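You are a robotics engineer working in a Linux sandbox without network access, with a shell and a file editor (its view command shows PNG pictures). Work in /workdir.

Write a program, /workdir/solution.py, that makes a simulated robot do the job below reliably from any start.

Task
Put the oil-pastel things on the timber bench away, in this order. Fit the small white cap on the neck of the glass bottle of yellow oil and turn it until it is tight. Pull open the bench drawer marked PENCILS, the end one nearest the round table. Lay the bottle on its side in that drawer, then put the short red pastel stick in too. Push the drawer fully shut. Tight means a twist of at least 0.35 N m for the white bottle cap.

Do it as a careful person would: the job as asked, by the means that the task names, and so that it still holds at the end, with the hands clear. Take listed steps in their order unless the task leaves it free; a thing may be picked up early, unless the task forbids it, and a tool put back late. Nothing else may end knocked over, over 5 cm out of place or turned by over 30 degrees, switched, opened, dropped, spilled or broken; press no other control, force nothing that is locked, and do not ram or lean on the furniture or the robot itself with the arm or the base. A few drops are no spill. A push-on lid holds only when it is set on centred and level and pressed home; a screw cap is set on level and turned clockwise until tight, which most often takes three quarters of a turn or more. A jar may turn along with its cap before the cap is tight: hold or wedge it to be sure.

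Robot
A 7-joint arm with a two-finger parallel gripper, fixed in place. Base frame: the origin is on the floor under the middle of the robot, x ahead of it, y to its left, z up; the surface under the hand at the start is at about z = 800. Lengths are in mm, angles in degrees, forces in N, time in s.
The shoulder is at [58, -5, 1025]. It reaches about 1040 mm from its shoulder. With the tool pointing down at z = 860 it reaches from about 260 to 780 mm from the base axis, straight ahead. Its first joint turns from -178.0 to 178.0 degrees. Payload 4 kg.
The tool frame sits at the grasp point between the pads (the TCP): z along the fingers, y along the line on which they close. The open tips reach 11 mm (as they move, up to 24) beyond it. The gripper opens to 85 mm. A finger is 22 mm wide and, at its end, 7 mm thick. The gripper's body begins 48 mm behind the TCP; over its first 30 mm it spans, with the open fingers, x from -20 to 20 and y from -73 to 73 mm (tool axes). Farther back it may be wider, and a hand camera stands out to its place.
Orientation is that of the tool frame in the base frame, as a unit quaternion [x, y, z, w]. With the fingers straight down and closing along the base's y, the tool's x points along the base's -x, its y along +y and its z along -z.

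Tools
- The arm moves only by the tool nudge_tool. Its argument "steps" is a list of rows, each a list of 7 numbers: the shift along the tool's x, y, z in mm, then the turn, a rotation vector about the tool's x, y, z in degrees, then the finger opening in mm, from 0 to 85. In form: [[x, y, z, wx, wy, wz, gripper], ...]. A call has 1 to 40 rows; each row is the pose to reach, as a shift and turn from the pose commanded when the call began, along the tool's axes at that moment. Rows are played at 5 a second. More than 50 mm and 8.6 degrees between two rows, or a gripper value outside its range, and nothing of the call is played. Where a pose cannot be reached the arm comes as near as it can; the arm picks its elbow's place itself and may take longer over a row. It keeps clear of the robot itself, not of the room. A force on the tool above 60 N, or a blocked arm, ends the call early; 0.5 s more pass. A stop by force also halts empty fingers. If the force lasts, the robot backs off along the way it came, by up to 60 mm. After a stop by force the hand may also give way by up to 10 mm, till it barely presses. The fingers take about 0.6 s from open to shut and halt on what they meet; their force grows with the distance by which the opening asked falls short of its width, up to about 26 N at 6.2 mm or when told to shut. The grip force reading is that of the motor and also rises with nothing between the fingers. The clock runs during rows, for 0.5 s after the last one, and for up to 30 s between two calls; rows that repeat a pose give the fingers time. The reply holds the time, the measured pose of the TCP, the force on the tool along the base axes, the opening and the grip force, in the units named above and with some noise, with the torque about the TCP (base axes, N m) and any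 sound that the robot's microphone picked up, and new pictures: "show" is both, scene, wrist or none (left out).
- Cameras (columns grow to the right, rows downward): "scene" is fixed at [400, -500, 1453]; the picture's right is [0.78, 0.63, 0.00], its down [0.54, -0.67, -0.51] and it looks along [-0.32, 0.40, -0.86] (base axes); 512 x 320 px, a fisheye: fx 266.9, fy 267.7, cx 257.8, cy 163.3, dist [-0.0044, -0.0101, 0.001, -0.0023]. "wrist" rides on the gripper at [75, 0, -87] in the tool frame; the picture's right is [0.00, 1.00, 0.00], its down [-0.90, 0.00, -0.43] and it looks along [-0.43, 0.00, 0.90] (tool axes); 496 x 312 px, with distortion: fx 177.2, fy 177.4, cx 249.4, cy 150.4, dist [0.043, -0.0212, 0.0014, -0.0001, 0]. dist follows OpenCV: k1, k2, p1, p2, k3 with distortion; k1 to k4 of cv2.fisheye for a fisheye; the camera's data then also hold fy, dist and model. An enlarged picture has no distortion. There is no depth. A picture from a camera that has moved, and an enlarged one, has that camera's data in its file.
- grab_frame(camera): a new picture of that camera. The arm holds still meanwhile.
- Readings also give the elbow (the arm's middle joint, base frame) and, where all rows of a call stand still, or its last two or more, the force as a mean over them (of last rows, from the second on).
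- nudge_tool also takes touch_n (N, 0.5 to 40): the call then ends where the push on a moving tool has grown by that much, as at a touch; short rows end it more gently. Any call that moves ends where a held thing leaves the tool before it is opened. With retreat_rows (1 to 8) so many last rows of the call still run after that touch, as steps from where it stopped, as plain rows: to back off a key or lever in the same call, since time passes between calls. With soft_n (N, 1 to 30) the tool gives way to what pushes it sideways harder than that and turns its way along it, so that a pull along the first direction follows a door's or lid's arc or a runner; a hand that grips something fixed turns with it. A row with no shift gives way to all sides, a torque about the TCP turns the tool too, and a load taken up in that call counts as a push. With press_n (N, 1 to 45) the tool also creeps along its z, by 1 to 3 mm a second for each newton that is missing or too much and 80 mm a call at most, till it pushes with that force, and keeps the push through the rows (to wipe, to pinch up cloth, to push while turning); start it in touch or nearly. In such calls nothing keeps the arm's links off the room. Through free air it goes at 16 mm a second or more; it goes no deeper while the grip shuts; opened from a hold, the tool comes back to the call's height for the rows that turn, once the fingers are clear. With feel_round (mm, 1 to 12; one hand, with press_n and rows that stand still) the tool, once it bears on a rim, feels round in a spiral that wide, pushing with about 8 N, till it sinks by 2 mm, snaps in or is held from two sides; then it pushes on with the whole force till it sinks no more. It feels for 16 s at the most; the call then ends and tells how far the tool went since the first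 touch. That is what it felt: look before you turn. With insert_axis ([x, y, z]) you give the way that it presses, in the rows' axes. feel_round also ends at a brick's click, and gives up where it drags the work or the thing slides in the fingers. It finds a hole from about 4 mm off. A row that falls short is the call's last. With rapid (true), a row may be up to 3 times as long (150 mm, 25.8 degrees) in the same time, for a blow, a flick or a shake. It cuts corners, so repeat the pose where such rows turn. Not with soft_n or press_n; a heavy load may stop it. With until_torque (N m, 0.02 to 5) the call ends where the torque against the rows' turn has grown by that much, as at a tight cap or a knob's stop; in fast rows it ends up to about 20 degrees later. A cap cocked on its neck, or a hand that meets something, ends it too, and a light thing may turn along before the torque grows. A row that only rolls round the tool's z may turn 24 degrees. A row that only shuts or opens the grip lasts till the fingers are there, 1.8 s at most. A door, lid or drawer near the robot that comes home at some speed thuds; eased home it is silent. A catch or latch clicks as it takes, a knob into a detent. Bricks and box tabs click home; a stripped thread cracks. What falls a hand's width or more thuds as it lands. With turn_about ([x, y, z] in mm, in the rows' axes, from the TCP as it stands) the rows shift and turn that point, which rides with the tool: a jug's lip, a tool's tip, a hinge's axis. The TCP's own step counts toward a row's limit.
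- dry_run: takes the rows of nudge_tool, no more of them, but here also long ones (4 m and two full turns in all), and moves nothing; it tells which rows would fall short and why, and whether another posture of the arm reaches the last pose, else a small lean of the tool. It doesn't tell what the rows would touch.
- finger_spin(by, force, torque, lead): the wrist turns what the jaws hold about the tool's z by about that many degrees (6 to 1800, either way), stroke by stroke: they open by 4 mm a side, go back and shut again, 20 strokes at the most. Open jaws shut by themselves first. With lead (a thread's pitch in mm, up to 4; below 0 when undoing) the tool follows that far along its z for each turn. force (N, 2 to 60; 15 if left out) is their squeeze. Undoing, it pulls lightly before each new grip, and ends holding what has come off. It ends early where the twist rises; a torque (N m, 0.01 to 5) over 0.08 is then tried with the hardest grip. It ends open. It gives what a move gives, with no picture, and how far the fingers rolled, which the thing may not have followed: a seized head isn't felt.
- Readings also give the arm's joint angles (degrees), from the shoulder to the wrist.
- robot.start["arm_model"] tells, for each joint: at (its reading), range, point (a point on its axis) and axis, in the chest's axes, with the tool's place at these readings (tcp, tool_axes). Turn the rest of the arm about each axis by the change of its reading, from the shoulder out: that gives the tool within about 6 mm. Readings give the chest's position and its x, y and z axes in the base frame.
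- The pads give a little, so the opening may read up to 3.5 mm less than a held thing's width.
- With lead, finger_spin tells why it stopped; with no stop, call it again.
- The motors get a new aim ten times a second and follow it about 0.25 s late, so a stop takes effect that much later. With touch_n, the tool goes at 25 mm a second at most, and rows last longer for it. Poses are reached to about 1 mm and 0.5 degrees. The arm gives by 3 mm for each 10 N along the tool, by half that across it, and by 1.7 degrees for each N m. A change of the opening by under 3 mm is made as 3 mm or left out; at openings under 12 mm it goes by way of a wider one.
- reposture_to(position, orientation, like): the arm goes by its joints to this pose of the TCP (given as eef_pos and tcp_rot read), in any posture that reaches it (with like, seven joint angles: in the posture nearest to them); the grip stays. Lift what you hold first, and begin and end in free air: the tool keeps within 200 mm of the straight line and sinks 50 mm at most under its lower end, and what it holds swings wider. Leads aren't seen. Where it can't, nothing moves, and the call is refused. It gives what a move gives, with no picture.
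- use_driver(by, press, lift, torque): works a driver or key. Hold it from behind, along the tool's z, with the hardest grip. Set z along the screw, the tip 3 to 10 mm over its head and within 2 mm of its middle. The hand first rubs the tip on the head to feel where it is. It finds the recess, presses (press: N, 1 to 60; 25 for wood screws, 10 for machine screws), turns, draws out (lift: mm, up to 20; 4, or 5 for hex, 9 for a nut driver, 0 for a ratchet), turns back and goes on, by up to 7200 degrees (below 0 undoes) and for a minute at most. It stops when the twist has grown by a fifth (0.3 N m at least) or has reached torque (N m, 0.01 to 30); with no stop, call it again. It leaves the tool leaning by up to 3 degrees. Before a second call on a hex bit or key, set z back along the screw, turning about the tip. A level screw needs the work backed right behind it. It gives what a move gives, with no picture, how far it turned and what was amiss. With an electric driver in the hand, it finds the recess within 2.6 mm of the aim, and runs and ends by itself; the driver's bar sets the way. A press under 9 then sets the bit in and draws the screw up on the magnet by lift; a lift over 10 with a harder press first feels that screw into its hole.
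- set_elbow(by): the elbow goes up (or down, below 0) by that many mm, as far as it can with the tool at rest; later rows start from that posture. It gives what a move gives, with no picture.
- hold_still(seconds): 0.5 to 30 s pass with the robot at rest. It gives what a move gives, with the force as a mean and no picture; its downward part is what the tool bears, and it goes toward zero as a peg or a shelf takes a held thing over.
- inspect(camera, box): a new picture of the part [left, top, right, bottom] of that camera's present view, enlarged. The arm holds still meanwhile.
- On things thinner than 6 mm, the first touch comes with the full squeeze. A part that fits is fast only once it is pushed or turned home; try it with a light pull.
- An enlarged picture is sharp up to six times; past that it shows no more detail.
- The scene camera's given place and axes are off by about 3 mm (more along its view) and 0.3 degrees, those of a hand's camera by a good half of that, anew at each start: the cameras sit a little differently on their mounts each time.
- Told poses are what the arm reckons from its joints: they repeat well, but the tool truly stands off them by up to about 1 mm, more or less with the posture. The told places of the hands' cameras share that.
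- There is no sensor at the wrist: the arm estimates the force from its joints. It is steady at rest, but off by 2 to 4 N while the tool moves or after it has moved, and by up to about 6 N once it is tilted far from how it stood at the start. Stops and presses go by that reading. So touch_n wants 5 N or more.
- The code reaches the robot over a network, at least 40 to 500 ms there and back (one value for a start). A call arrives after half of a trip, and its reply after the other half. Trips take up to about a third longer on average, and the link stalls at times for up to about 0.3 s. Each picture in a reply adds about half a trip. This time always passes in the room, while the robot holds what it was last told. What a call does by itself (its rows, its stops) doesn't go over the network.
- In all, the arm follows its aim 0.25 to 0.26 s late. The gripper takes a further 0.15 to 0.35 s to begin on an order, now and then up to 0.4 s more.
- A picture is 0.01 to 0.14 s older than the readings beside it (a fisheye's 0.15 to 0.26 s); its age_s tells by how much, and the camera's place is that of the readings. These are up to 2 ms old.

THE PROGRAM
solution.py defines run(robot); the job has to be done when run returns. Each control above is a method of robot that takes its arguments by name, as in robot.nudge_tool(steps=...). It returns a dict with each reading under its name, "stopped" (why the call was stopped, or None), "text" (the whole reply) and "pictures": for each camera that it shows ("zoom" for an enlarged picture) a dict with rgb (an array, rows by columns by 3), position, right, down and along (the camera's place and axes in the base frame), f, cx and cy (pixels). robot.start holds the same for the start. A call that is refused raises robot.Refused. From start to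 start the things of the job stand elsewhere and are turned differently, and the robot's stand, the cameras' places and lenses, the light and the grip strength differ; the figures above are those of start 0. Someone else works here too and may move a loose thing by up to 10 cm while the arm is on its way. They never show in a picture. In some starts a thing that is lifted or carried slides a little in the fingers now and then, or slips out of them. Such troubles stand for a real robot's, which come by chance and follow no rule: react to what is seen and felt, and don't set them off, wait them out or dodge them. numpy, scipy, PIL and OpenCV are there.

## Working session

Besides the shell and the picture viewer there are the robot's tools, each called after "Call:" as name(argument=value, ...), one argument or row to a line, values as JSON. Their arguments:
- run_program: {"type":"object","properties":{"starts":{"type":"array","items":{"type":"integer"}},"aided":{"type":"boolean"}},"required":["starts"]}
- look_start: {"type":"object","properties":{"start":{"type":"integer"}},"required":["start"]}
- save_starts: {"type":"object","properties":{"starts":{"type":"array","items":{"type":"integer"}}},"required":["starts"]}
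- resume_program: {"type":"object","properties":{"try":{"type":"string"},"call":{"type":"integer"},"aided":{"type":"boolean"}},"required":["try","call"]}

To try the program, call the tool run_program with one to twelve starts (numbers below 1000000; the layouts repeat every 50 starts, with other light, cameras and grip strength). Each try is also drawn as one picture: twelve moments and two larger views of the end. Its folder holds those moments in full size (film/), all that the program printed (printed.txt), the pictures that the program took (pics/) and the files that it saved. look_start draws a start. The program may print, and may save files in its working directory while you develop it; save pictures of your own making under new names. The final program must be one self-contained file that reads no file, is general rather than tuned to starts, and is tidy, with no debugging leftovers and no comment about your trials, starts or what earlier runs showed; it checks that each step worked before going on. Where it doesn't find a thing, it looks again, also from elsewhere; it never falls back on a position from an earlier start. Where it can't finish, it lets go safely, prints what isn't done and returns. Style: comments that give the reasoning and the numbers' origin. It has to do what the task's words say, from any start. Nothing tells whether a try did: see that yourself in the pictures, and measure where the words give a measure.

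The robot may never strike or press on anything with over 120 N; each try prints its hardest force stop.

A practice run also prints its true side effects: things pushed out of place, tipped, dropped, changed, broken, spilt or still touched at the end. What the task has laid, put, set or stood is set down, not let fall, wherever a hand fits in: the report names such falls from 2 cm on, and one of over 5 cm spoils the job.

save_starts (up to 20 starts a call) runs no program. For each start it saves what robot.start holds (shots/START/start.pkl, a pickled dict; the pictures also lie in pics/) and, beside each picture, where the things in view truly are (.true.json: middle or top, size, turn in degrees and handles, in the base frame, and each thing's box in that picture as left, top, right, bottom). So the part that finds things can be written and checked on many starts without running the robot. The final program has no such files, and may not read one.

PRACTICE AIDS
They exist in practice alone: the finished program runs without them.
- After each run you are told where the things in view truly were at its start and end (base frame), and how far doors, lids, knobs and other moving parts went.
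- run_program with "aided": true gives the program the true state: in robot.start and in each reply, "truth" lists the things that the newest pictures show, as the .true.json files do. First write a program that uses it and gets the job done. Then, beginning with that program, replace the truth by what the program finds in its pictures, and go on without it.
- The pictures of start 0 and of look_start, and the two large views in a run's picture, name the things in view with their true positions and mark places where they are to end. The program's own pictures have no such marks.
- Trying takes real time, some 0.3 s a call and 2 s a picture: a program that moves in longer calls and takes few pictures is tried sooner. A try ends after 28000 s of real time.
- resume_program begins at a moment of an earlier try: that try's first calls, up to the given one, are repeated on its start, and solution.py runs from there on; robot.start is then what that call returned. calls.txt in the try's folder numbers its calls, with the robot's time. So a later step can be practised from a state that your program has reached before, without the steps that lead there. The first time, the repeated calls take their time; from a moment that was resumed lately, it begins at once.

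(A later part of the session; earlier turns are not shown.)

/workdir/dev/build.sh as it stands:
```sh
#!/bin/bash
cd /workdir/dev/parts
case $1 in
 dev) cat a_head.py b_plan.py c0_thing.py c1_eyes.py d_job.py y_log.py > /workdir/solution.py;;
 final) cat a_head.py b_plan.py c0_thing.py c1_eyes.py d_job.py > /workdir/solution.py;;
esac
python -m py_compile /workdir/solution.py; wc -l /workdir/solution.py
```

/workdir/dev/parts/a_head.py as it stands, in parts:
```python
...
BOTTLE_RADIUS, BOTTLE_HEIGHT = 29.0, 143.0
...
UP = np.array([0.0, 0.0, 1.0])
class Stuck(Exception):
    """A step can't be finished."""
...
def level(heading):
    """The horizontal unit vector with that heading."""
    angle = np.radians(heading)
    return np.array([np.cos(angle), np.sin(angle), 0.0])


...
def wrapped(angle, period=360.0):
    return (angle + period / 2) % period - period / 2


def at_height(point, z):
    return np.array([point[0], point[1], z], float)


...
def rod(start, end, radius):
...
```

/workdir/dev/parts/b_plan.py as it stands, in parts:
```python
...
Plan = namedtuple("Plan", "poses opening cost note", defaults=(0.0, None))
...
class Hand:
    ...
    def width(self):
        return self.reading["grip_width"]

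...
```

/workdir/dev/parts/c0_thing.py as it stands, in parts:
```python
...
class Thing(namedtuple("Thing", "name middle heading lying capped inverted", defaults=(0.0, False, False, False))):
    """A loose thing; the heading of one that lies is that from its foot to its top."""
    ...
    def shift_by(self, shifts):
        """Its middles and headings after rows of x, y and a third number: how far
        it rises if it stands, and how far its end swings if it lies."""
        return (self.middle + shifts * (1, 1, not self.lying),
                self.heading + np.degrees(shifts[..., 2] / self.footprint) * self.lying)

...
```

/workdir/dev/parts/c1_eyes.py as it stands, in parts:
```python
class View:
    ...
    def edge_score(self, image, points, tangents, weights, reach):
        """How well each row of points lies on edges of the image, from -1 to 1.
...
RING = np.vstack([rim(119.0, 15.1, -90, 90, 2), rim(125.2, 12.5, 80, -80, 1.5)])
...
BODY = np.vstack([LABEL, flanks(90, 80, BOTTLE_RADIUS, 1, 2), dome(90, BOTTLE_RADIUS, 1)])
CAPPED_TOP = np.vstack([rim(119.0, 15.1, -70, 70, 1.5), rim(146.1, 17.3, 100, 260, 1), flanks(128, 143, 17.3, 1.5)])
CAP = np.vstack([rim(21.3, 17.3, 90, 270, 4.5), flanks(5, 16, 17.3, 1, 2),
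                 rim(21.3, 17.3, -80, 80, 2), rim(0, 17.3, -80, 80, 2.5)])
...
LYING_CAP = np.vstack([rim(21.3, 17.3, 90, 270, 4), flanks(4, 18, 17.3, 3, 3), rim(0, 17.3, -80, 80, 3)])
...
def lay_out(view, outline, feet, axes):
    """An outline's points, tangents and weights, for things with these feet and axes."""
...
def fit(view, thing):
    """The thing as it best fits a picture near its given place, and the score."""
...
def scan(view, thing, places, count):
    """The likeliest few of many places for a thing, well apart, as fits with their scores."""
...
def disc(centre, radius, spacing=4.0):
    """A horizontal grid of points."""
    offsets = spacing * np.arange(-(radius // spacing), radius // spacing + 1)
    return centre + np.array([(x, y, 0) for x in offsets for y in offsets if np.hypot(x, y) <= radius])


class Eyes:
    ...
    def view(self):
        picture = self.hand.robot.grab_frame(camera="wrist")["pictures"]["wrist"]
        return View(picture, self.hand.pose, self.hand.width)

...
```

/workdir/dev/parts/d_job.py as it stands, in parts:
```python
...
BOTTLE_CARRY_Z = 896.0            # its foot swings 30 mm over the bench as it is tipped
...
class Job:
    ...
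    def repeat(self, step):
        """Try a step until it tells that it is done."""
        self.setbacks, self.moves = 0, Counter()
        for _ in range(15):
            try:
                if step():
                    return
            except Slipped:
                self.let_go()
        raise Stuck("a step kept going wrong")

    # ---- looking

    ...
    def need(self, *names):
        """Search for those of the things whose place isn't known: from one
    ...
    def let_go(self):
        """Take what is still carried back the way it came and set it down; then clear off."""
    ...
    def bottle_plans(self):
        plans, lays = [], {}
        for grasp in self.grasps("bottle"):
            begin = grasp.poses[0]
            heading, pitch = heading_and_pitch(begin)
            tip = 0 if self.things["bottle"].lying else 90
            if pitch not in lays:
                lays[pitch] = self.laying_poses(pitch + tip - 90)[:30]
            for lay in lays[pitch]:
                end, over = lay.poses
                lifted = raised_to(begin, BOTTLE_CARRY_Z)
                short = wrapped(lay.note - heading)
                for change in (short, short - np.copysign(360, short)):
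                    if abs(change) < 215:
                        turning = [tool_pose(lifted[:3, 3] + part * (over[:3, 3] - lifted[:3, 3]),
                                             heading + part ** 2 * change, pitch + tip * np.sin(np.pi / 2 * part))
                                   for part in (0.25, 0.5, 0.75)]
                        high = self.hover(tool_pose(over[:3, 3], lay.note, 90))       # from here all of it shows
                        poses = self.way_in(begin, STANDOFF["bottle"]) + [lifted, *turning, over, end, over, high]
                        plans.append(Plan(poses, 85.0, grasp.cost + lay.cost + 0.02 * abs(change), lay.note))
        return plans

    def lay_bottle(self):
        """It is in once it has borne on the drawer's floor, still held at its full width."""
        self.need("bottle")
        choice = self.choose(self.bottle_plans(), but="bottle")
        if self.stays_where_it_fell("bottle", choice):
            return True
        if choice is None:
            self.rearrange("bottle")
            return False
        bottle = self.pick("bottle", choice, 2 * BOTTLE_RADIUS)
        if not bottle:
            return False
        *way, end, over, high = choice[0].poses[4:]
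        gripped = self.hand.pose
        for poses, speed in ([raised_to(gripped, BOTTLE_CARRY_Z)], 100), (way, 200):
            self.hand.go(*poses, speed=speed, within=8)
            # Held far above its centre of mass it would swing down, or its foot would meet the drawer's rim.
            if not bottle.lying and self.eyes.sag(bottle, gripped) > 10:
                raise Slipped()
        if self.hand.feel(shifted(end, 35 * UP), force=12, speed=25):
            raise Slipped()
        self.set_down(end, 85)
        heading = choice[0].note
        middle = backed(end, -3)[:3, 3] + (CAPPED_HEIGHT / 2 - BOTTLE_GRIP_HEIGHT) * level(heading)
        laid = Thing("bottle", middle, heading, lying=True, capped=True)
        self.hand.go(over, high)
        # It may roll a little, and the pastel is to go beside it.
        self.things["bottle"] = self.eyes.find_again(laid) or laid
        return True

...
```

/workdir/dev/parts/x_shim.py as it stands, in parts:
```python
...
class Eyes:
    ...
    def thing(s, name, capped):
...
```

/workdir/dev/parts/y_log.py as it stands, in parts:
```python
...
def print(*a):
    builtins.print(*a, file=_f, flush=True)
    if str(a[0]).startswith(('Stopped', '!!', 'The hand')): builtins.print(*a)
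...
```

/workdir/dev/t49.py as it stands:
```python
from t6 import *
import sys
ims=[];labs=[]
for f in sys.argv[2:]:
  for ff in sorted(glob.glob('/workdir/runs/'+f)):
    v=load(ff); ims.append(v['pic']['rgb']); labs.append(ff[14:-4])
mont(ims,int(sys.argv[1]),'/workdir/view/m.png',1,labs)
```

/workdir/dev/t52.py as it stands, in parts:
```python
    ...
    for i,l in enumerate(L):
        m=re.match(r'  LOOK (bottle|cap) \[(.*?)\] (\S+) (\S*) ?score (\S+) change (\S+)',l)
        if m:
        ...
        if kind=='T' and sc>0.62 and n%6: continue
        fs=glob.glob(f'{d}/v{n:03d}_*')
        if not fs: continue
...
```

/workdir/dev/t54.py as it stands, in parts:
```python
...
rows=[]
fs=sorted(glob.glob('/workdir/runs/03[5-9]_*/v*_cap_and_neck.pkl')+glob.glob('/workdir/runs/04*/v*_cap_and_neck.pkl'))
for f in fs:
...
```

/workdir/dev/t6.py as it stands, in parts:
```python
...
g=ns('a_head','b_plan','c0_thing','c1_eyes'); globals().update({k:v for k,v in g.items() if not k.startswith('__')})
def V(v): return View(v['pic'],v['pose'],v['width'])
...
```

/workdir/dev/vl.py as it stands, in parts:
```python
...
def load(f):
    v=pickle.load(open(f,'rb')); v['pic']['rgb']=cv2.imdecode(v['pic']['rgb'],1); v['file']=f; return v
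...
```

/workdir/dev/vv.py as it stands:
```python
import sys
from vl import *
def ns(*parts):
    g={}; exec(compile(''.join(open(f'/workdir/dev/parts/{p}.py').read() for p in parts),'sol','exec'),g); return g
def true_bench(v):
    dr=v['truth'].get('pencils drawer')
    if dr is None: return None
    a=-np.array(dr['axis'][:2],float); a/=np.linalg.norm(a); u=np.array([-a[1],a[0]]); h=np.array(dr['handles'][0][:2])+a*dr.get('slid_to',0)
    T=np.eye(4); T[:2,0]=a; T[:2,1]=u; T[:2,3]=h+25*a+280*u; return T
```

View /workdir/runs/047_start262/film.png

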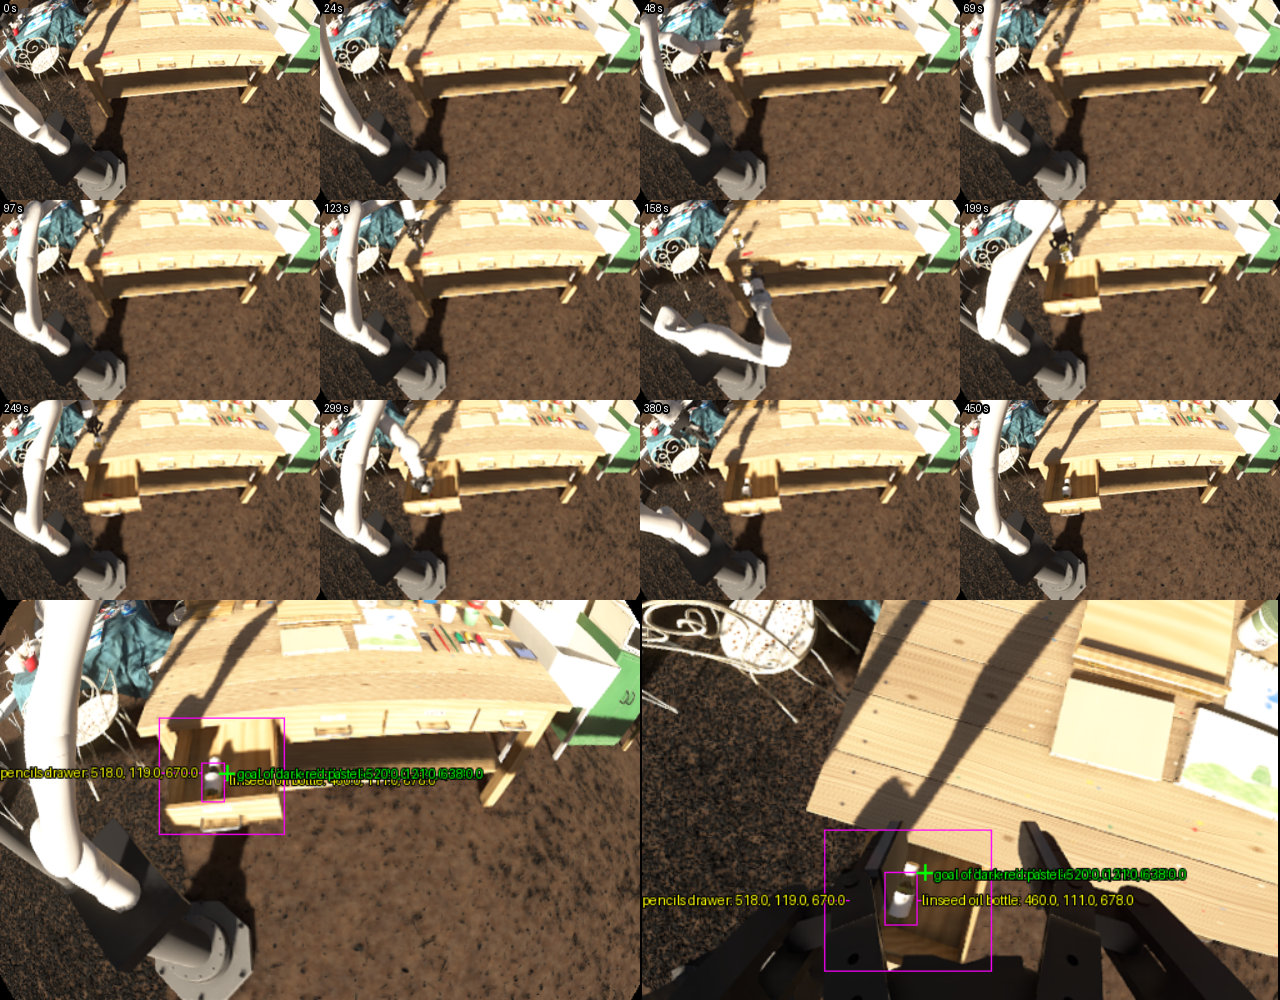

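```bash
cd /workdir/dev; python - <<'E'
p='parts/d_job.py'; s=open(p).read()
s=s.replace('''            except Slipped:
                self.let_go()
        raise Stuck("a step kept''','''            except Slipped:
                self.let_go()
                # What slipped may have pushed other things about.
                self.things = {name: thing for name, thing in self.things.items() if not thing.on_top}
        raise Stuck("a step kept''')
s=s.replace('''        """It is in once it has borne on the drawer's floor, still held at its full width."""
        self.need("bottle")
''','''        """It is in once it has borne on the drawer's floor, still held at its full width."""
        self.need("bottle", "pastel")
''')
s=s.replace('''                short = wrapped(lay.note - heading)
''','''                # Should it slide down on the way, its foot would sweep along what lies under its track.
                track = rod(lifted[:3, 3], over[:3, 3], BOTTLE_RADIUS)
                gap = track(at_height(self.things["pastel"].middle, BOTTLE_CARRY_Z))
                cost = grasp.cost + lay.cost + 0.15 * max(0, 50 - gap)
                short = wrapped(lay.note - heading)
''')
s=s.replace('''plans.append(Plan(poses, 85.0, grasp.cost + lay.cost + 0.02 * abs(change), lay.note))''','''plans.append(Plan(poses, 85.0, cost + 0.02 * abs(change), lay.note))''')
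open(p,'w').write(s)
E
./build.sh dev; cat fk.sh; sed -n 1,200p fake.py | head -120
```

```text
1753 /workdir/solution.py
#!/bin/bash
# fk.sh A B : run fake on A..B in two halves
export OMP_NUM_THREADS=1; M=$(( ($1+$2)/2 ))
(python /workdir/dev/fake.py $(seq $1 $M | awk '$1%50<40') > /tmp/a.txt 2>&1 &  python /workdir/dev/fake.py $(seq $((M+1)) $2 | awk '$1%50<40') > /tmp/b.txt 2>&1; wait)
cat /tmp/a.txt /tmp/b.txt | sed -E 's/ Not done.*//' | cut -c1-240
"""Offline kinematic stand-in for the robot, to test the planner on all layouts."""
import sys,pickle,time,numpy as np
sys.path.insert(0,'/workdir/dev')
import truth as TR
src=''.join(open(f'/workdir/dev/parts/{p}.py').read() for p in ('a_head','b_plan','c0_thing','c1_eyes','d_job'))
exec(compile(src,'sol','exec'))
class World: pass
W=World()
def rough_bench(v): return W.bench
def fit_bench(v,b): return W.bench,1
def mover(name):
    if W.move==name and W.things[name].on_top and W.rng.random()<0.35:
        W.move=None; t=W.things[name]
        for _ in range(200):
            m=t.middle+W.rng.uniform(40,100)*level(W.rng.uniform(0,360)); x,y,_=to_local(W.bench,m)
            if x>35 and y<-35 and (x<CLUTTER_X-35 or y>CLUTTER_Y+35) and apart(m,(60,0))<1000 and all(apart(m,o.middle)>80 for o in W.things.values() if o.name!=name):
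                W.things[name]=t._replace(middle=m); W.log.append('MOVE:'+name); break
class Eyes:
    def __init__(s,h): s.hand=h
    def view(s): return None
    def zoom(s,*a): return None
    def seen(s,n):
        t=W.things[n]._replace(capped=W.job.capped)
        if n=='cap' and t.lying and level(t.heading)@(to_base(s.hand.pose,CAMERA_IN_TOOL)-t.middle)<0: t=t._replace(heading=t.heading+180)
        return t
    def find(s,v,g): return s.seen(g[0][0].name)
    def find_again(s,t): mover(t.name); return s.seen(t.name)
    def sag(s,t,g): return 0
    def cap_and_neck(s,c,b): return c.middle,at_height(b.middle,943)
    def find_handle(s,b,e): return e
def stack():
    f=sys._getframe(1); o={}
    while f: o.setdefault(f.f_code.co_name,f.f_locals); f=f.f_back
    return o
class Fake:
    class Refused(Exception): pass
    def __init__(s,st):
        s.start=st; s.pl=Planner(st); s.q=np.array(st['joint angles']); s.t=0; s.minc=99; s.minj=99; s.w=85; s.calls=0; s.held=None; s.M=0
    def P(s): return s.pl.forward(s.q[None])[0][0]
    def reply(s,stopped=None):
        P=s.P(); s.calls+=1
        return {'eef_pos':P[:3,3].tolist(),'tcp_rot':Rotation.from_matrix(P[:3,:3]).as_quat().tolist(),'joint angles':s.q.tolist(),'grip_width':s.w,'stopped':stopped,'moment':[0,0,s.M],'force':[0,0,0]}
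    def check(s,st):
        j=W.job
        if j.bench is None: return
        keep=j.things; name=s.held[0] if s.held else st.get('pick',{}).get('name') or getattr(st.get('move_on_bench',{}).get('moved'),'name',None)
        j.things={k:t for k,t in W.things.items() if k!=name and not (k=='bottle' and ('cap_bottle' in st and 'rearrange' not in st and 'pick' not in st or 'lay_bottle' in st)) and not (k=='pastel' and 'put_pastel' in st) and not (k=='cap' and 'let_go' in st)}
        ob=j.obstacles(drawer='slide_drawer' not in st); j.things=keep
        c=s.pl.clearance(s.q[None],ob,min(j.hand.opening or s.w,85))[0]; jr=s.pl.joint_room(s.q)
        if (c<-2 or jr<1) and W.warn<2: W.warn+=1; W.log.append(f"!!{'<'.join(list(st)[3:7])} c{c:.0f} j{jr:.0f}")
        s.minc=min(s.minc,c); s.minj=min(s.minj,jr)
    def nudge_tool(s,steps,**kw):
        P=s.P(); st=stack()
        steps=np.array(steps); d=np.diff(np.vstack([np.zeros(7),steps]),axis=0)
        assert len(steps)<=40,len(steps)
        assert np.linalg.norm(d[:,:3],axis=1).max()<50 and (np.linalg.norm(d[:,3:6],axis=1).max()<8.6 or abs(d[:,:5]).max()==0)
        stop=None; s.M=0.5*('press_n' in kw)
        if 'feel' in st and 'pick' not in st and 'take_handle' not in st and not ('lay_bottle' in st and 'set_down' not in st and 'rearrange' not in st):
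            L=np.linalg.norm(steps[-1,:3]); steps=steps[np.linalg.norm(steps[:,:3],axis=1)<=L-(24 if 'slide_drawer' in st else 44 if 'set_down' in st else 11)]; stop='touch'
        for k,r in enumerate(steps):
            T=P@make_pose(r[:3],Rotation.from_rotvec(r[3:6],degrees=True).as_matrix())
            q,e=s.pl.solve(T[None],s.q[None],8); s.q=q[0]; s.t+=.2
            if k%3==0 or k==len(steps)-1: s.check(st)
        g=W.job.hand.opening; s.t+=.8; P=s.P()
        if g==0 and 'grip' in st:
            if 'pick' in st:
                s.w=st['pick']['width']; t=W.things[st['pick']['name']]
                s.held=(t.name,to_local(P,t.middle),(level(t.heading) if t.lying else -UP if t.inverted else UP)@P[:3,:3])
            elif 'take_handle' in st: s.w=10
        elif g>0:
            s.w=g
            if s.held:
                n,m,a=s.held; s.held=None; a=P[:3,:3]@a; m=to_base(P,m); t=W.things[n]._replace(middle=m,heading=heading_of(a),lying=abs(a[2])<.5,capped=W.job.capped,inverted=a[2]<-.5)
                if m[2]>930: del W.things[n]
                else:
                    t=t.resting_on(BENCH_Z if m[2]>790 else DRAWER_FLOOR_Z)
                    if n=='bottle' and t.lying:
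                        x,y,_=to_local(W.bench,t.middle); W.log.append(f'[bottle {x:.0f},{y-DRAWER_Y:.0f} h{wrapped(t.heading-W.job.inward):.0f} pull {W.job.pulled:.0f}]')
                        t=t._replace(middle=t.middle+W.rng.uniform(-18,18)*level(t.heading+90))
                    W.things[n]=t
        return s.reply(stop)
    def reposture_to(s,position,orientation,like):
        s.t+=abs(np.array(like)-s.q).max()/20; s.q=np.array(like); return s.reply()
_choose=Planner.choose
def choose(self,plans,*a,**k):
    t=time.time(); r=_choose(self,plans,*a,**k); n=sys._getframe(2).f_code.co_name; W.tmax=max(W.tmax,time.time()-t)
    if n not in('run','look_from_above','handle_choice'):
        nm=sys._getframe(2).f_locals['thing'].name if n=='rearrange' else ''
        if n=='cap_bottle' and sys._getframe(2).f_locals['fallen']: n='LY' if W.job.things['cap'].lying else 'INV'
        W.log.append((f"B:{nm}" if nm else n[:3])+('=X' if r is None else f'{r[0].cost:.0f}'))
    return r
Planner.choose=choose
_init=Job.__init__
def init(self,r): _init(self,r); W.job=self
Job.__init__=init
def setup(s,seed):
    th=TR.truth(s); h,u,v=TR.bench(s); rng=W.rng=np.random.default_rng(seed)
    W.bench=make_pose([*(h+25*v+280*u),0],np.array([[*v,0],[*u,0],[0,0,1]]).T)
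    b=th['linseed oil bottle']; p=th['dark red pastel']
    W.things={'bottle':Thing('bottle',at_height(b['centre'],871.5)),'cap':Thing('cap',to_base(W.bench,(130,-97,811))),'pastel':Thing('pastel',np.array(p['centre']),p['yaw']+90,True)}
    W.move=None if seed<50 else rng.choice(['bottle','cap','pastel'])
    if seed>=100:
        while True:
            T={'bottle':Thing('bottle',to_base(W.bench,(rng.uniform(30,490),rng.uniform(-400,-22),871.5))),'cap':Thing('cap',to_base(W.bench,(130,-97,811))),
               'pastel':Thing('pastel',to_base(W.bench,(rng.uniform(30,380),rng.uniform(-580,-100),806)),rng.uniform(0,180),True)}
            x,y,_=to_local(W.bench,T['pastel'].middle)
            if (x<CLUTTER_X-35 or y>CLUTTER_Y+35) and all(apart(t.middle,(60,0))<995 for t in T.values()) and all(apart(a.middle,b.middle)>75 for a,b in itertools.combinations(T.values(),2)): break
        W.things=T
    if seed>=1000:
        while True:
            c=Thing('cap',to_base(W.bench,(130,-97,811))+rng.uniform(0,150)*level(rng.uniform(0,360)),rng.uniform(0,360),seed%3>0,False,seed%3==0).resting_on(800); x,y,_=to_local(W.bench,c.middle)
            if x>20 and y<-20 and all(apart(c.middle,W.things[n].middle)>60 for n in ('bottle','pastel')): break
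        W.things['cap']=c; W.move=None
    W.log=[]; W.warn=0; W.tmax=0
if __name__=='__main__':
    for s in map(int,sys.argv[1:]):
        setup(s%50,s); r=Fake(pickle.load(open(f'/workdir/shots/{s%50}/start.pkl','rb'))); t=time.time()
        run(r); print(s,f't{r.t:.0f} cpu{time.time()-t:.0f}/{W.tmax:.0f} c{r.minc:.0f} j{r.minj:.0f}',' '.join(W.log),flush=True)
```

```bash
cd /workdir/dev; time ./fk.sh 0 39 | cut -c1-150 | awk '{print}' | tail -42
```

```text
0 t279 cpu13/2 c13 j11 B:bottle14 cap=X B:cap14 cap1 lay7 [bottle -131,37 h-0 pull 280] put4
1 t288 cpu13/2 c20 j14 B:bottle12 cap=X B:cap13 cap1 lay8 [bottle -166,-50 h30 pull 300] put12
2 t313 cpu16/2 c17 j16 B:bottle15 cap=X B:cap13 cap1 lay7 [bottle -145,50 h-30 pull 300] put=X B:pastel19 put2
3 t255 cpu12/2 c17 j16 B:bottle22 cap0 lay7 [bottle -145,-50 h30 pull 300] put6
4 t287 cpu15/3 c17 j16 B:bottle13 cap=X B:cap33 cap1 lay7 [bottle -145,-50 h30 pull 300] put10
5 t298 cpu14/3 c13 j16 B:bottle14 cap=X B:cap49 cap0 lay7 [bottle -145,50 h-30 pull 300] put3
6 t284 cpu14/2 c17 j13 B:bottle15 cap=X B:cap20 cap0 lay8 [bottle -145,-50 h30 pull 300] put3
7 t284 cpu12/2 c14 j16 B:bottle16 cap=X B:cap20 cap1 lay7 [bottle -145,50 h-30 pull 300] put1
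8 t267 cpu9/2 c17 j18 B:bottle15 cap0 lay9 [bottle -111,-50 h150 pull 270] put7
9 t308 cpu15/2 c17 j18 B:bottle14 cap=X B:cap19 cap1 lay7 [bottle -145,50 h-30 pull 300] put=X B:pastel19 put1
10 t258 cpu9/2 c17 j17 B:bottle16 cap0 lay7 [bottle -145,-50 h30 pull 300] put10
11 t286 cpu12/2 c4 j10 B:bottle15 cap=X B:cap15 cap0 lay8 [bottle -132,-50 h30 pull 280] put2
12 t268 cpu11/2 c24 j15 B:bottle29 cap0 lay11 [bottle -166,50 h-30 pull 300] put3
13 t279 cpu13/2 c7 j9 B:bottle21 cap0 lay3 [bottle -143,56 h0 pull 300] put=X B:pastel18 put7
14 t255 cpu11/2 c7 j9 B:bottle21 cap0 lay6 [bottle -143,56 h0 pull 300] put7
15 t256 cpu12/2 c18 j13 cap0 lay8 [bottle -166,-50 h30 pull 300] put=X B:pastel21 put1
16 t299 cpu11/2 c17 j18 B:bottle=X B:pastel23 B:bottle23 cap0 lay8 [bottle -111,50 h-150 pull 270] put2
17 t284 cpu13/2 c15 j13 B:bottle14 cap=X B:cap31 cap1 lay7 [bottle -145,50 h-30 pull 300] put4
18 t288 cpu14/2 c17 j15 B:bottle21 cap0 lay6 [bottle -145,-50 h30 pull 300] put=X B:pastel25 put4
19 t284 cpu13/2 c17 j14 B:bottle20 cap0 lay6 [bottle -145,-50 h30 pull 300] put=X B:pastel18 put0
20 t311 cpu17/2 c17 j14 B:bottle14 cap=X B:cap15 cap1 lay6 [bottle -145,50 h-30 pull 300] put=X B:pastel18 put2
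21 t291 cpu15/2 c13 j11 cap=X B:cap44 cap1 lay8 [bottle -115,-50 h150 pull 280] put=X B:pastel22 put2
22 t261 cpu11/2 c17 j18 B:bottle20 cap1 lay8 [bottle -143,37 h0 pull 300] put10
23 t283 cpu11/2 c9 j11 B:bottle14 cap=X B:cap12 cap1 lay15 [bottle -92,-27 h120 pull 230] put11
24 t282 cpu13/2 c9 j10 B:bottle14 cap=X B:cap12 cap0 lay8 [bottle -132,50 h-30 pull 280] put4
25 t290 cpu15/2 c17 j16 B:bottle25 cap0 lay7 [bottle -145,-50 h30 pull 300] put=X B:pastel23 put0
26 t290 cpu13/2 c19 j14 B:bottle15 cap=X B:cap13 cap1 lay8 [bottle -166,-50 h30 pull 300] put13
27 t265 cpu11/2 c18 j16 B:bottle15 cap0 lay11 [bottle -107,-50 h150 pull 260] put4
28 t268 cpu10/2 c18 j12 B:bottle15 cap0 lay13 [bottle -107,-50 h150 pull 260] put3
29 t287 cpu11/2 c17 j17 B:bottle14 cap=X B:cap13 cap1 lay7 [bottle -145,50 h-30 pull 300] put13
30 t294 cpu12/2 c19 j14 B:bottle12 cap=X B:cap13 cap0 lay8 [bottle -166,-50 h30 pull 300] put2
31 t293 cpu12/2 c20 j14 B:bottle22 cap0 lay8 [bottle -143,37 h-0 pull 300] put=X B:pastel24 put3
32 t316 cpu16/2 c17 j16 B:bottle12 cap=X B:cap13 cap1 lay7 [bottle -145,50 h-30 pull 300] put=X B:pastel19 put1
33 t269 cpu12/2 c17 j15 B:bottle14 cap0 lay7 [bottle -145,-50 h30 pull 300] put10
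34 t229 cpu9/2 c17 j17 cap1 lay6 [bottle -145,-50 h30 pull 300] put4
35 t349 cpu14/2 c8 j6 B:bottle13 cap=X B:cap16 cap1 lay8 [bottle -132,-50 h30 pull 280] put=X B:pastel24 put2
36 t315 cpu16/2 c17 j14 B:bottle14 cap=X B:cap13 cap1 lay6 [bottle -145,50 h-30 pull 300] put=X B:pastel25 put2
37 t296 cpu14/2 c24 j16 B:bottle16 cap=X B:cap12 cap0 lay7 [bottle -166,-50 h30 pull 300] put5
38 t286 cpu13/2 c19 j14 B:bottle11 cap=X B:cap17 cap1 lay8 [bottle -122,-50 h150 pull 300] put8
39 t257 cpu11/2 c17 j18 B:bottle19 cap1 lay8 [bottle -143,37 h0 pull 300] put7
real	4m15.305s
user	8m21.760s
sys	0m1.362s
```

Call:
run_program(
  starts=[262],
  aided=true,
)

```text
start 262: the program ran to its end; ended at 389 s after 216 calls; force stops 0; side effects: none; picture: runs/048_start262/film.png
truly, at the start (base frame, mm): linseed oil bottle middle [618.0, 584.0, 871.0], turned -130.0 degrees; pencils drawer middle [728.0, 329.0, 670.0], slid to 0.0 (shut 0.0, open 340.0); dark red pastel middle [602.0, 222.0, 806.0], turned 54.0 degrees
truly, at the end (base frame, mm): pencils drawer middle [728.0, 329.0, 670.0], slid to 0.0 (shut 0.0, open 340.0)
truly, parts that move: pencils drawer slides from 0 (shut) to 340 (open) mm: 0 at the start, 0 to 297.7 on the way, 0 at the end; rags drawer slides from 0 (shut) to 340 (open) mm: 0 at the start, 0 to 0 on the way, 0 at the end
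!! again bottle [606.4 312.2 871.5] None
!! pick failed bottle 134
!! again bottle [648.1 349.6 829. ] None
!! pick failed bottle 152
```

```bash
cd /workdir; d=runs/048_start262; sed -n '/^12[0-9] /,/^17[0-9] /p' $d/log.txt | grep "LOOK\|!!\|PIC" | cut -c1-130 | head -56; cd dev; python t49.py 3 '048_start262/v12[6-9]_close*' '048_start262/v13[0-3]_close*'
```

```text
125 PIC zoom<close_look<find_again<look_again<pick<lay_bottle
  LOOK bottle [606.4 312.2 871.5] -46  score 0.38 change 12.0 err [-0.6 -0.8] tilt 0
126 PIC view<find_again<look_again<pick<lay_bottle
127 PIC zoom<close_look<find<find_again<look_again<pick<lay_bottle
  LOOK bottle [606.4 312.2 871.2] -46  score 0.37 change 2.4 err [-0.6 -0.8] tilt 0
128 PIC zoom<close_look<find<find_again<look_again<pick<lay_bottle
  LOOK bottle [564.9 276.5 873. ] -46  score 0.19 change 1.7 err [-42.1 -36.5] tilt 0
130 PIC zoom<close_look<find_again<look_again<pick<lay_bottle
  LOOK bottle [608.4 310.2 871.8] -46  score 0.26 change 2.8 err [ 1.4 -2.8] tilt 0
131 PIC view<find_again<look_again<pick<lay_bottle
132 PIC zoom<close_look<find<find_again<look_again<pick<lay_bottle
  LOOK bottle [610.2 310.  871. ] -46  score 0.26 change 0.6 err [ 3.2 -3. ] tilt 0
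!! again bottle [606.4 312.2 871.5] None
!! pick failed bottle 134
137 PIC view<need<lay_bottle
138 PIC zoom<close_look<find<need<lay_bottle
  LOOK bottle [609.5 309.1 873. ] 0  score 0.33 change 2.2 err [ 2.5 -3.9] tilt 0
139 PIC zoom<close_look<find<need<lay_bottle
  LOOK bottle [711.2 689.2 874. ] 0  score 0.26 change 23.1 err [104.2 376.2] tilt 0
140 PIC zoom<close_look<find<need<lay_bottle
  LOOK bottle [637.5 244.7 829. ] 223 lying score 0.33 change 11.4 err [ 30.5 -68.3] tilt 0
142 PIC view<need<lay_bottle
143 PIC zoom<close_look<find<need<lay_bottle
  LOOK bottle [648.  349.3 829. ] 235 lying score 0.46 change 6.0 err [41.  36.3] tilt 0
144 PIC zoom<close_look<find<need<lay_bottle
  LOOK bottle [648.1 349.6 829. ] 595 lying score 0.47 change 82.8 err [41.1 36.6] tilt 0
145 PIC zoom<close_look<find<need<lay_bottle
  LOOK bottle [638.5 598.  829. ] 119 lying score 0.20 change 7.1 err [ 31.5 285. ] tilt 0
148 PIC zoom<close_look<find_again<look_again<pick<lay_bottle
  LOOK bottle [619.1 336.6 829. ] 599 lying score 0.37 change 37.8 err [12.1 23.6] tilt 0
149 PIC view<find_again<look_again<pick<lay_bottle
150 PIC zoom<close_look<find<find_again<look_again<pick<lay_bottle
  LOOK bottle [619.1 336.6 829. ] 602 lying score 0.36 change 5.4 err [12.1 23.6] tilt 0
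151 PIC zoom<close_look<find<find_again<look_again<pick<lay_bottle
  LOOK bottle [603.1 295.6 829. ] 1150 lying score 0.29 change 42.9 err [ -3.9 -17.4] tilt 0
152 PIC zoom<close_look<find<find_again<look_again<pick<lay_bottle
  LOOK bottle [603.1 295.6 829. ] 790 lying score 0.29 change 11.6 err [ -3.9 -17.4] tilt 0
!! again bottle [648.1 349.6 829. ] None
!! pick failed bottle 152
154 PIC view<need<lay_bottle
155 PIC zoom<close_look<find<need<lay_bottle
  LOOK bottle [609.2 309.  872.8] 0  score 0.46 change 1.3 err [ 2.2 -4. ] tilt 0
156 PIC zoom<close_look<find<need<lay_bottle
  LOOK bottle [784.9 752.1 829. ] 530 lying score 0.23 change 38.1 err [177.9 439.1] tilt 0
157 PIC zoom<close_look<find<need<lay_bottle
  LOOK bottle [507.7 151.2 667. ] 55 lying score 0.25 change 3.2 err [ -99.3 -161.8] tilt 0
161 PIC zoom<close_look<find_again<look_again<pick<lay_bottle
  LOOK bottle [607.2 310.8 872.8] 0  score 0.41 change 2.7 err [ 0.2 -2.2] tilt 0
163 PIC zoom<close_look<find_again<look_again<pick<lay_bottle
  LOOK bottle [606.5 311.3 873.5] 0  score 0.51 change 1.2 err [-0.5 -1.7] tilt 0
166 PIC zoom<close_look<find_again<look_again<pick<lay_bottle
  LOOK bottle [606.5 311.5 873.5] 0  score 0.49 change 0.2 err [-0.5 -1.5] tilt 0
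```

View /workdir/view/m.png

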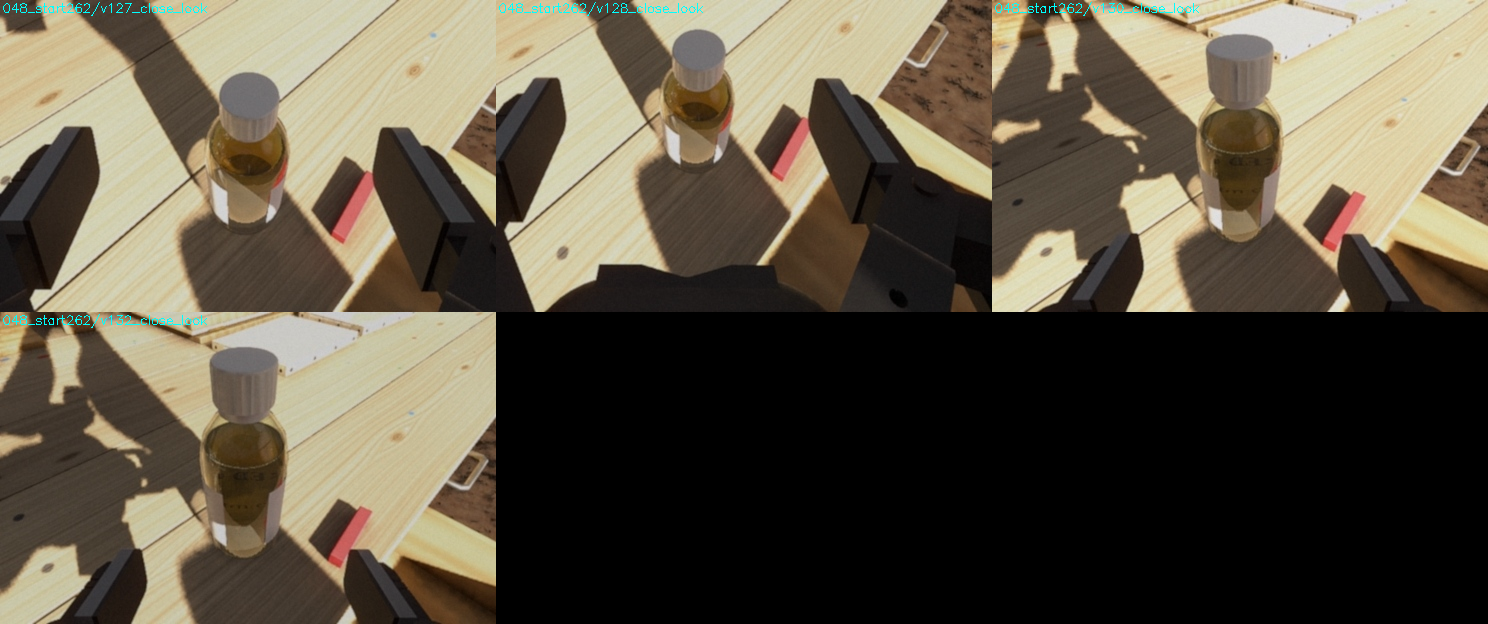

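```bash
cd /workdir/dev; cat > t55.py <<'E'
from t6 import *
import re,sys
MODE=[None]
def rate2(view, thing, shifts, reach, outline=None):
    middles, headings = thing.shift_by(shifts); angles = np.radians(headings)
    axes = np.column_stack([np.cos(angles), np.sin(angles), 0 * angles]) if thing.lying else UP
    parts=[BODY, CAPPED_TOP if thing.capped else RING] if thing.name=='bottle' else [LYING_CAP if thing.lying else CAP]
    W=np.array([p[:,8].sum() for p in parts]); W=W/W.sum()
    S=np.array([[view.edge_score(im,*lay_out(view,p,middles-thing.length/2*axes,axes),reach) for im in (view.white,view.hue)] for p in parts])
    m=MODE[0]
    if m=='A': return W@S[:,0]
    if m=='B': return np.einsum('p,pin->in',W,S).max(0)
    if m=='C': return W[0]*S[0,0]+W[1]*S[1].max(0) if len(W)>1 else S[0].max(0)
    if m=='D': return W@S.max(1)
    if m=='E': return W[0]*S[0,0]+W[1]*S[1,1] if len(W)>1 else S[0,1]
g['rate']=rate2
rows=[]; rng=np.random.default_rng(0)
ds=sorted(glob.glob('/workdir/runs/03[5-9]_*')+glob.glob('/workdir/runs/04*'))
for d in ds[int(sys.argv[1])::2]:
    if not glob.glob(d+'/log.txt'): continue
    L=open(d+'/log.txt').read().split('\n'); looks=[]
    for i,l in enumerate(L):
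        m=re.match(r'  LOOK (bottle|cap) \[(.*?)\] (\S+) (\S*) ?score (\S+) change (\S+)',l)
        if m:
            n=int(L[i-1].split()[0]); looks.append((n,m[1],np.array(m[2].split(),float),float(m[3]),'lying' in m[4],float(m[5]),L[i-1]))
    for n,name,mid,h,ly,sc,where in looks:
        others=[o for o in looks if o[1]==name and o[0]!=n and o[4]==ly and o[5]>0.42 and 'find_again' in o[6]]
        near=min([np.linalg.norm(o[2]-mid) for o in others]+[999])
        if (near<8 or sc>0.55) and not (ly and name=='bottle' and mid[2]>800 and '047' not in d): kind='T'
        elif 'find<' in where and near>40 and mid[2]>800: kind='F'
        else: continue
        if kind=='T' and sc>0.55 and n%6: continue
        fs=glob.glob(f'{d}/v{n:03d}_*')
        if not fs: continue
        v=load(fs[0]); view=V(v); view.hue=3*view.plain; th=Thing(name,mid,h,ly,v['capped'])
        jobs=[(kind,th)]+[('F',th._replace(middle=th.middle+65*level(rng.uniform(0,360))))]*(kind=='T' and not ly)
        for kind,th in jobs:
            out={}
            for k in 'ABCDE':
                MODE[0]=k; out[k]=float(fit(view,th)[1] if kind=='T' else max(s for _,s in scan(view,th,disc(th.middle,16),1)))
            rows.append((d[14:].replace('_start',':')+f':{n}',name+'C'*(name=='bottle' and v['capped']),ly,kind,out))
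pickle.dump(rows,open(f'/tmp/d55_{sys.argv[1]}.pkl','wb'))
E
cat > t56.py <<'E'
import pickle,numpy as np
np.set_printoptions(precision=2,suppress=True,linewidth=150)
D=pickle.load(open('/tmp/d55_0.pkl','rb'))+pickle.load(open('/tmp/d55_1.pkl','rb'))
for name in 'bottle','bottleC','cap':
  for ly in False,True:
    T=[d for d in D if d[1:4]==(name,ly,'T')]; F=[d for d in D if d[1:4]==(name,ly,'F')]
    print(name,ly,len(T),len(F))
    for k in D[0][4]:
        if T and F: print('  ',k,np.sort([d[4][k] for d in T])[np.minimum([0,1,2,4,8,16],len(T)-1)],np.median([d[4][k] for d in T]).round(2),'F',np.sort([d[4][k] for d in F])[::-1][:6],np.median([d[4][k] for d in F]).round(2))
E
time (python t55.py 0 & python t55.py 1; wait); python t56.py
```

```text
bottle False 140 182
   A [0.38 0.39 0.39 0.41 0.44 0.5 ] 0.63 F [0.32 0.32 0.29 0.29 0.29 0.29] 0.15
   B [0.39 0.39 0.4  0.41 0.44 0.51] 0.63 F [0.32 0.32 0.29 0.29 0.29 0.29] 0.15
   C [0.38 0.39 0.39 0.41 0.44 0.5 ] 0.63 F [0.32 0.31 0.3  0.29 0.29 0.29] 0.15
   D [0.4  0.4  0.41 0.42 0.44 0.51] 0.63 F [0.32 0.32 0.31 0.29 0.29 0.29] 0.15
   E [0.16 0.19 0.23 0.33 0.37 0.41] 0.57 F [0.31 0.3  0.29 0.27 0.27 0.27] 0.13
bottle True 0 0
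bottleC False 138 143
   A [0.28 0.31 0.33 0.36 0.4  0.44] 0.54 F [0.28 0.27 0.22 0.22 0.2  0.2 ] 0.11
   B [0.34 0.35 0.37 0.4  0.42 0.45] 0.54 F [0.28 0.27 0.24 0.22 0.22 0.2 ] 0.11
   C [0.33 0.35 0.37 0.38 0.4  0.43] 0.54 F [0.28 0.27 0.24 0.22 0.22 0.22] 0.12
   D [0.34 0.35 0.37 0.39 0.43 0.46] 0.54 F [0.28 0.28 0.24 0.23 0.22 0.22] 0.12
   E [0.21 0.29 0.29 0.33 0.37 0.4 ] 0.5 F [0.24 0.23 0.22 0.22 0.21 0.2 ] 0.11
bottleC True 29 23
   A [0.52 0.52 0.54 0.56 0.6  0.66] 0.64 F [0.57 0.57 0.55 0.51 0.47 0.44] 0.38
   B [0.52 0.53 0.54 0.59 0.61 0.66] 0.64 F [0.57 0.57 0.55 0.51 0.47 0.44] 0.38
   C [0.52 0.52 0.54 0.56 0.61 0.66] 0.64 F [0.57 0.57 0.55 0.51 0.47 0.44] 0.38
   D [0.52 0.53 0.54 0.6  0.61 0.66] 0.64 F [0.57 0.57 0.55 0.51 0.47 0.44] 0.38
   E [0.52 0.52 0.53 0.56 0.6  0.68] 0.64 F [0.56 0.55 0.55 0.47 0.44 0.43] 0.37
cap False 127 181
   A [0.34 0.44 0.45 0.46 0.48 0.51] 0.72 F [0.35 0.34 0.34 0.33 0.31 0.31] 0.14
   B [0.34 0.44 0.45 0.46 0.48 0.51] 0.72 F [0.35 0.34 0.34 0.33 0.31 0.31] 0.14
   C [0.34 0.44 0.45 0.46 0.48 0.51] 0.72 F [0.35 0.34 0.34 0.33 0.31 0.31] 0.14
   D [0.34 0.44 0.45 0.46 0.48 0.51] 0.72 F [0.35 0.34 0.34 0.33 0.31 0.31] 0.14
   E [0.33 0.38 0.39 0.42 0.45 0.47] 0.61 F [0.32 0.3  0.29 0.28 0.26 0.26] 0.09
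cap True 2 83
   A [0.72 0.76 0.76 0.76 0.76 0.76] 0.74 F [0.53 0.51 0.5  0.49 0.49 0.49] 0.38
   B [0.72 0.76 0.76 0.76 0.76 0.76] 0.74 F [0.53 0.51 0.5  0.49 0.49 0.49] 0.38
   C [0.72 0.76 0.76 0.76 0.76 0.76] 0.74 F [0.53 0.51 0.5  0.49 0.49 0.49] 0.38
   D [0.72 0.76 0.76 0.76 0.76 0.76] 0.74 F [0.53 0.51 0.5  0.49 0.49 0.49] 0.38
   E [0.63 0.67 0.67 0.67 0.67 0.67] 0.65 F [0.47 0.45 0.43 0.43 0.43 0.43] 0.32
real	1m45.949s
user	3m26.691s
sys	0m1.583s
```

```bash
cd /workdir; wc -l dev/parts/*.py solution.py; cat dev/build.sh; ls runs | tail -5
```

```text
   146 dev/parts/a_head.py
   309 dev/parts/b_plan.py
    71 dev/parts/c0_thing.py
   401 dev/parts/c1_eyes.py
   223 dev/parts/c1_view.py
   769 dev/parts/d_job.py
    69 dev/parts/x_shim.py
    57 dev/parts/y_log.py
     8 dev/parts/z_collect.py
    51 dev/parts/z_fault.py
  1753 solution.py
  3857 total
#!/bin/bash
cd /workdir/dev/parts
case $1 in
 dev) cat a_head.py b_plan.py c0_thing.py c1_eyes.py d_job.py y_log.py > /workdir/solution.py;;
 final) cat a_head.py b_plan.py c0_thing.py c1_eyes.py d_job.py > /workdir/solution.py;;
esac
python -m py_compile /workdir/solution.py; wc -l /workdir/solution.py
046_start272
046_start273
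046_start274
047_start262
048_start262
```

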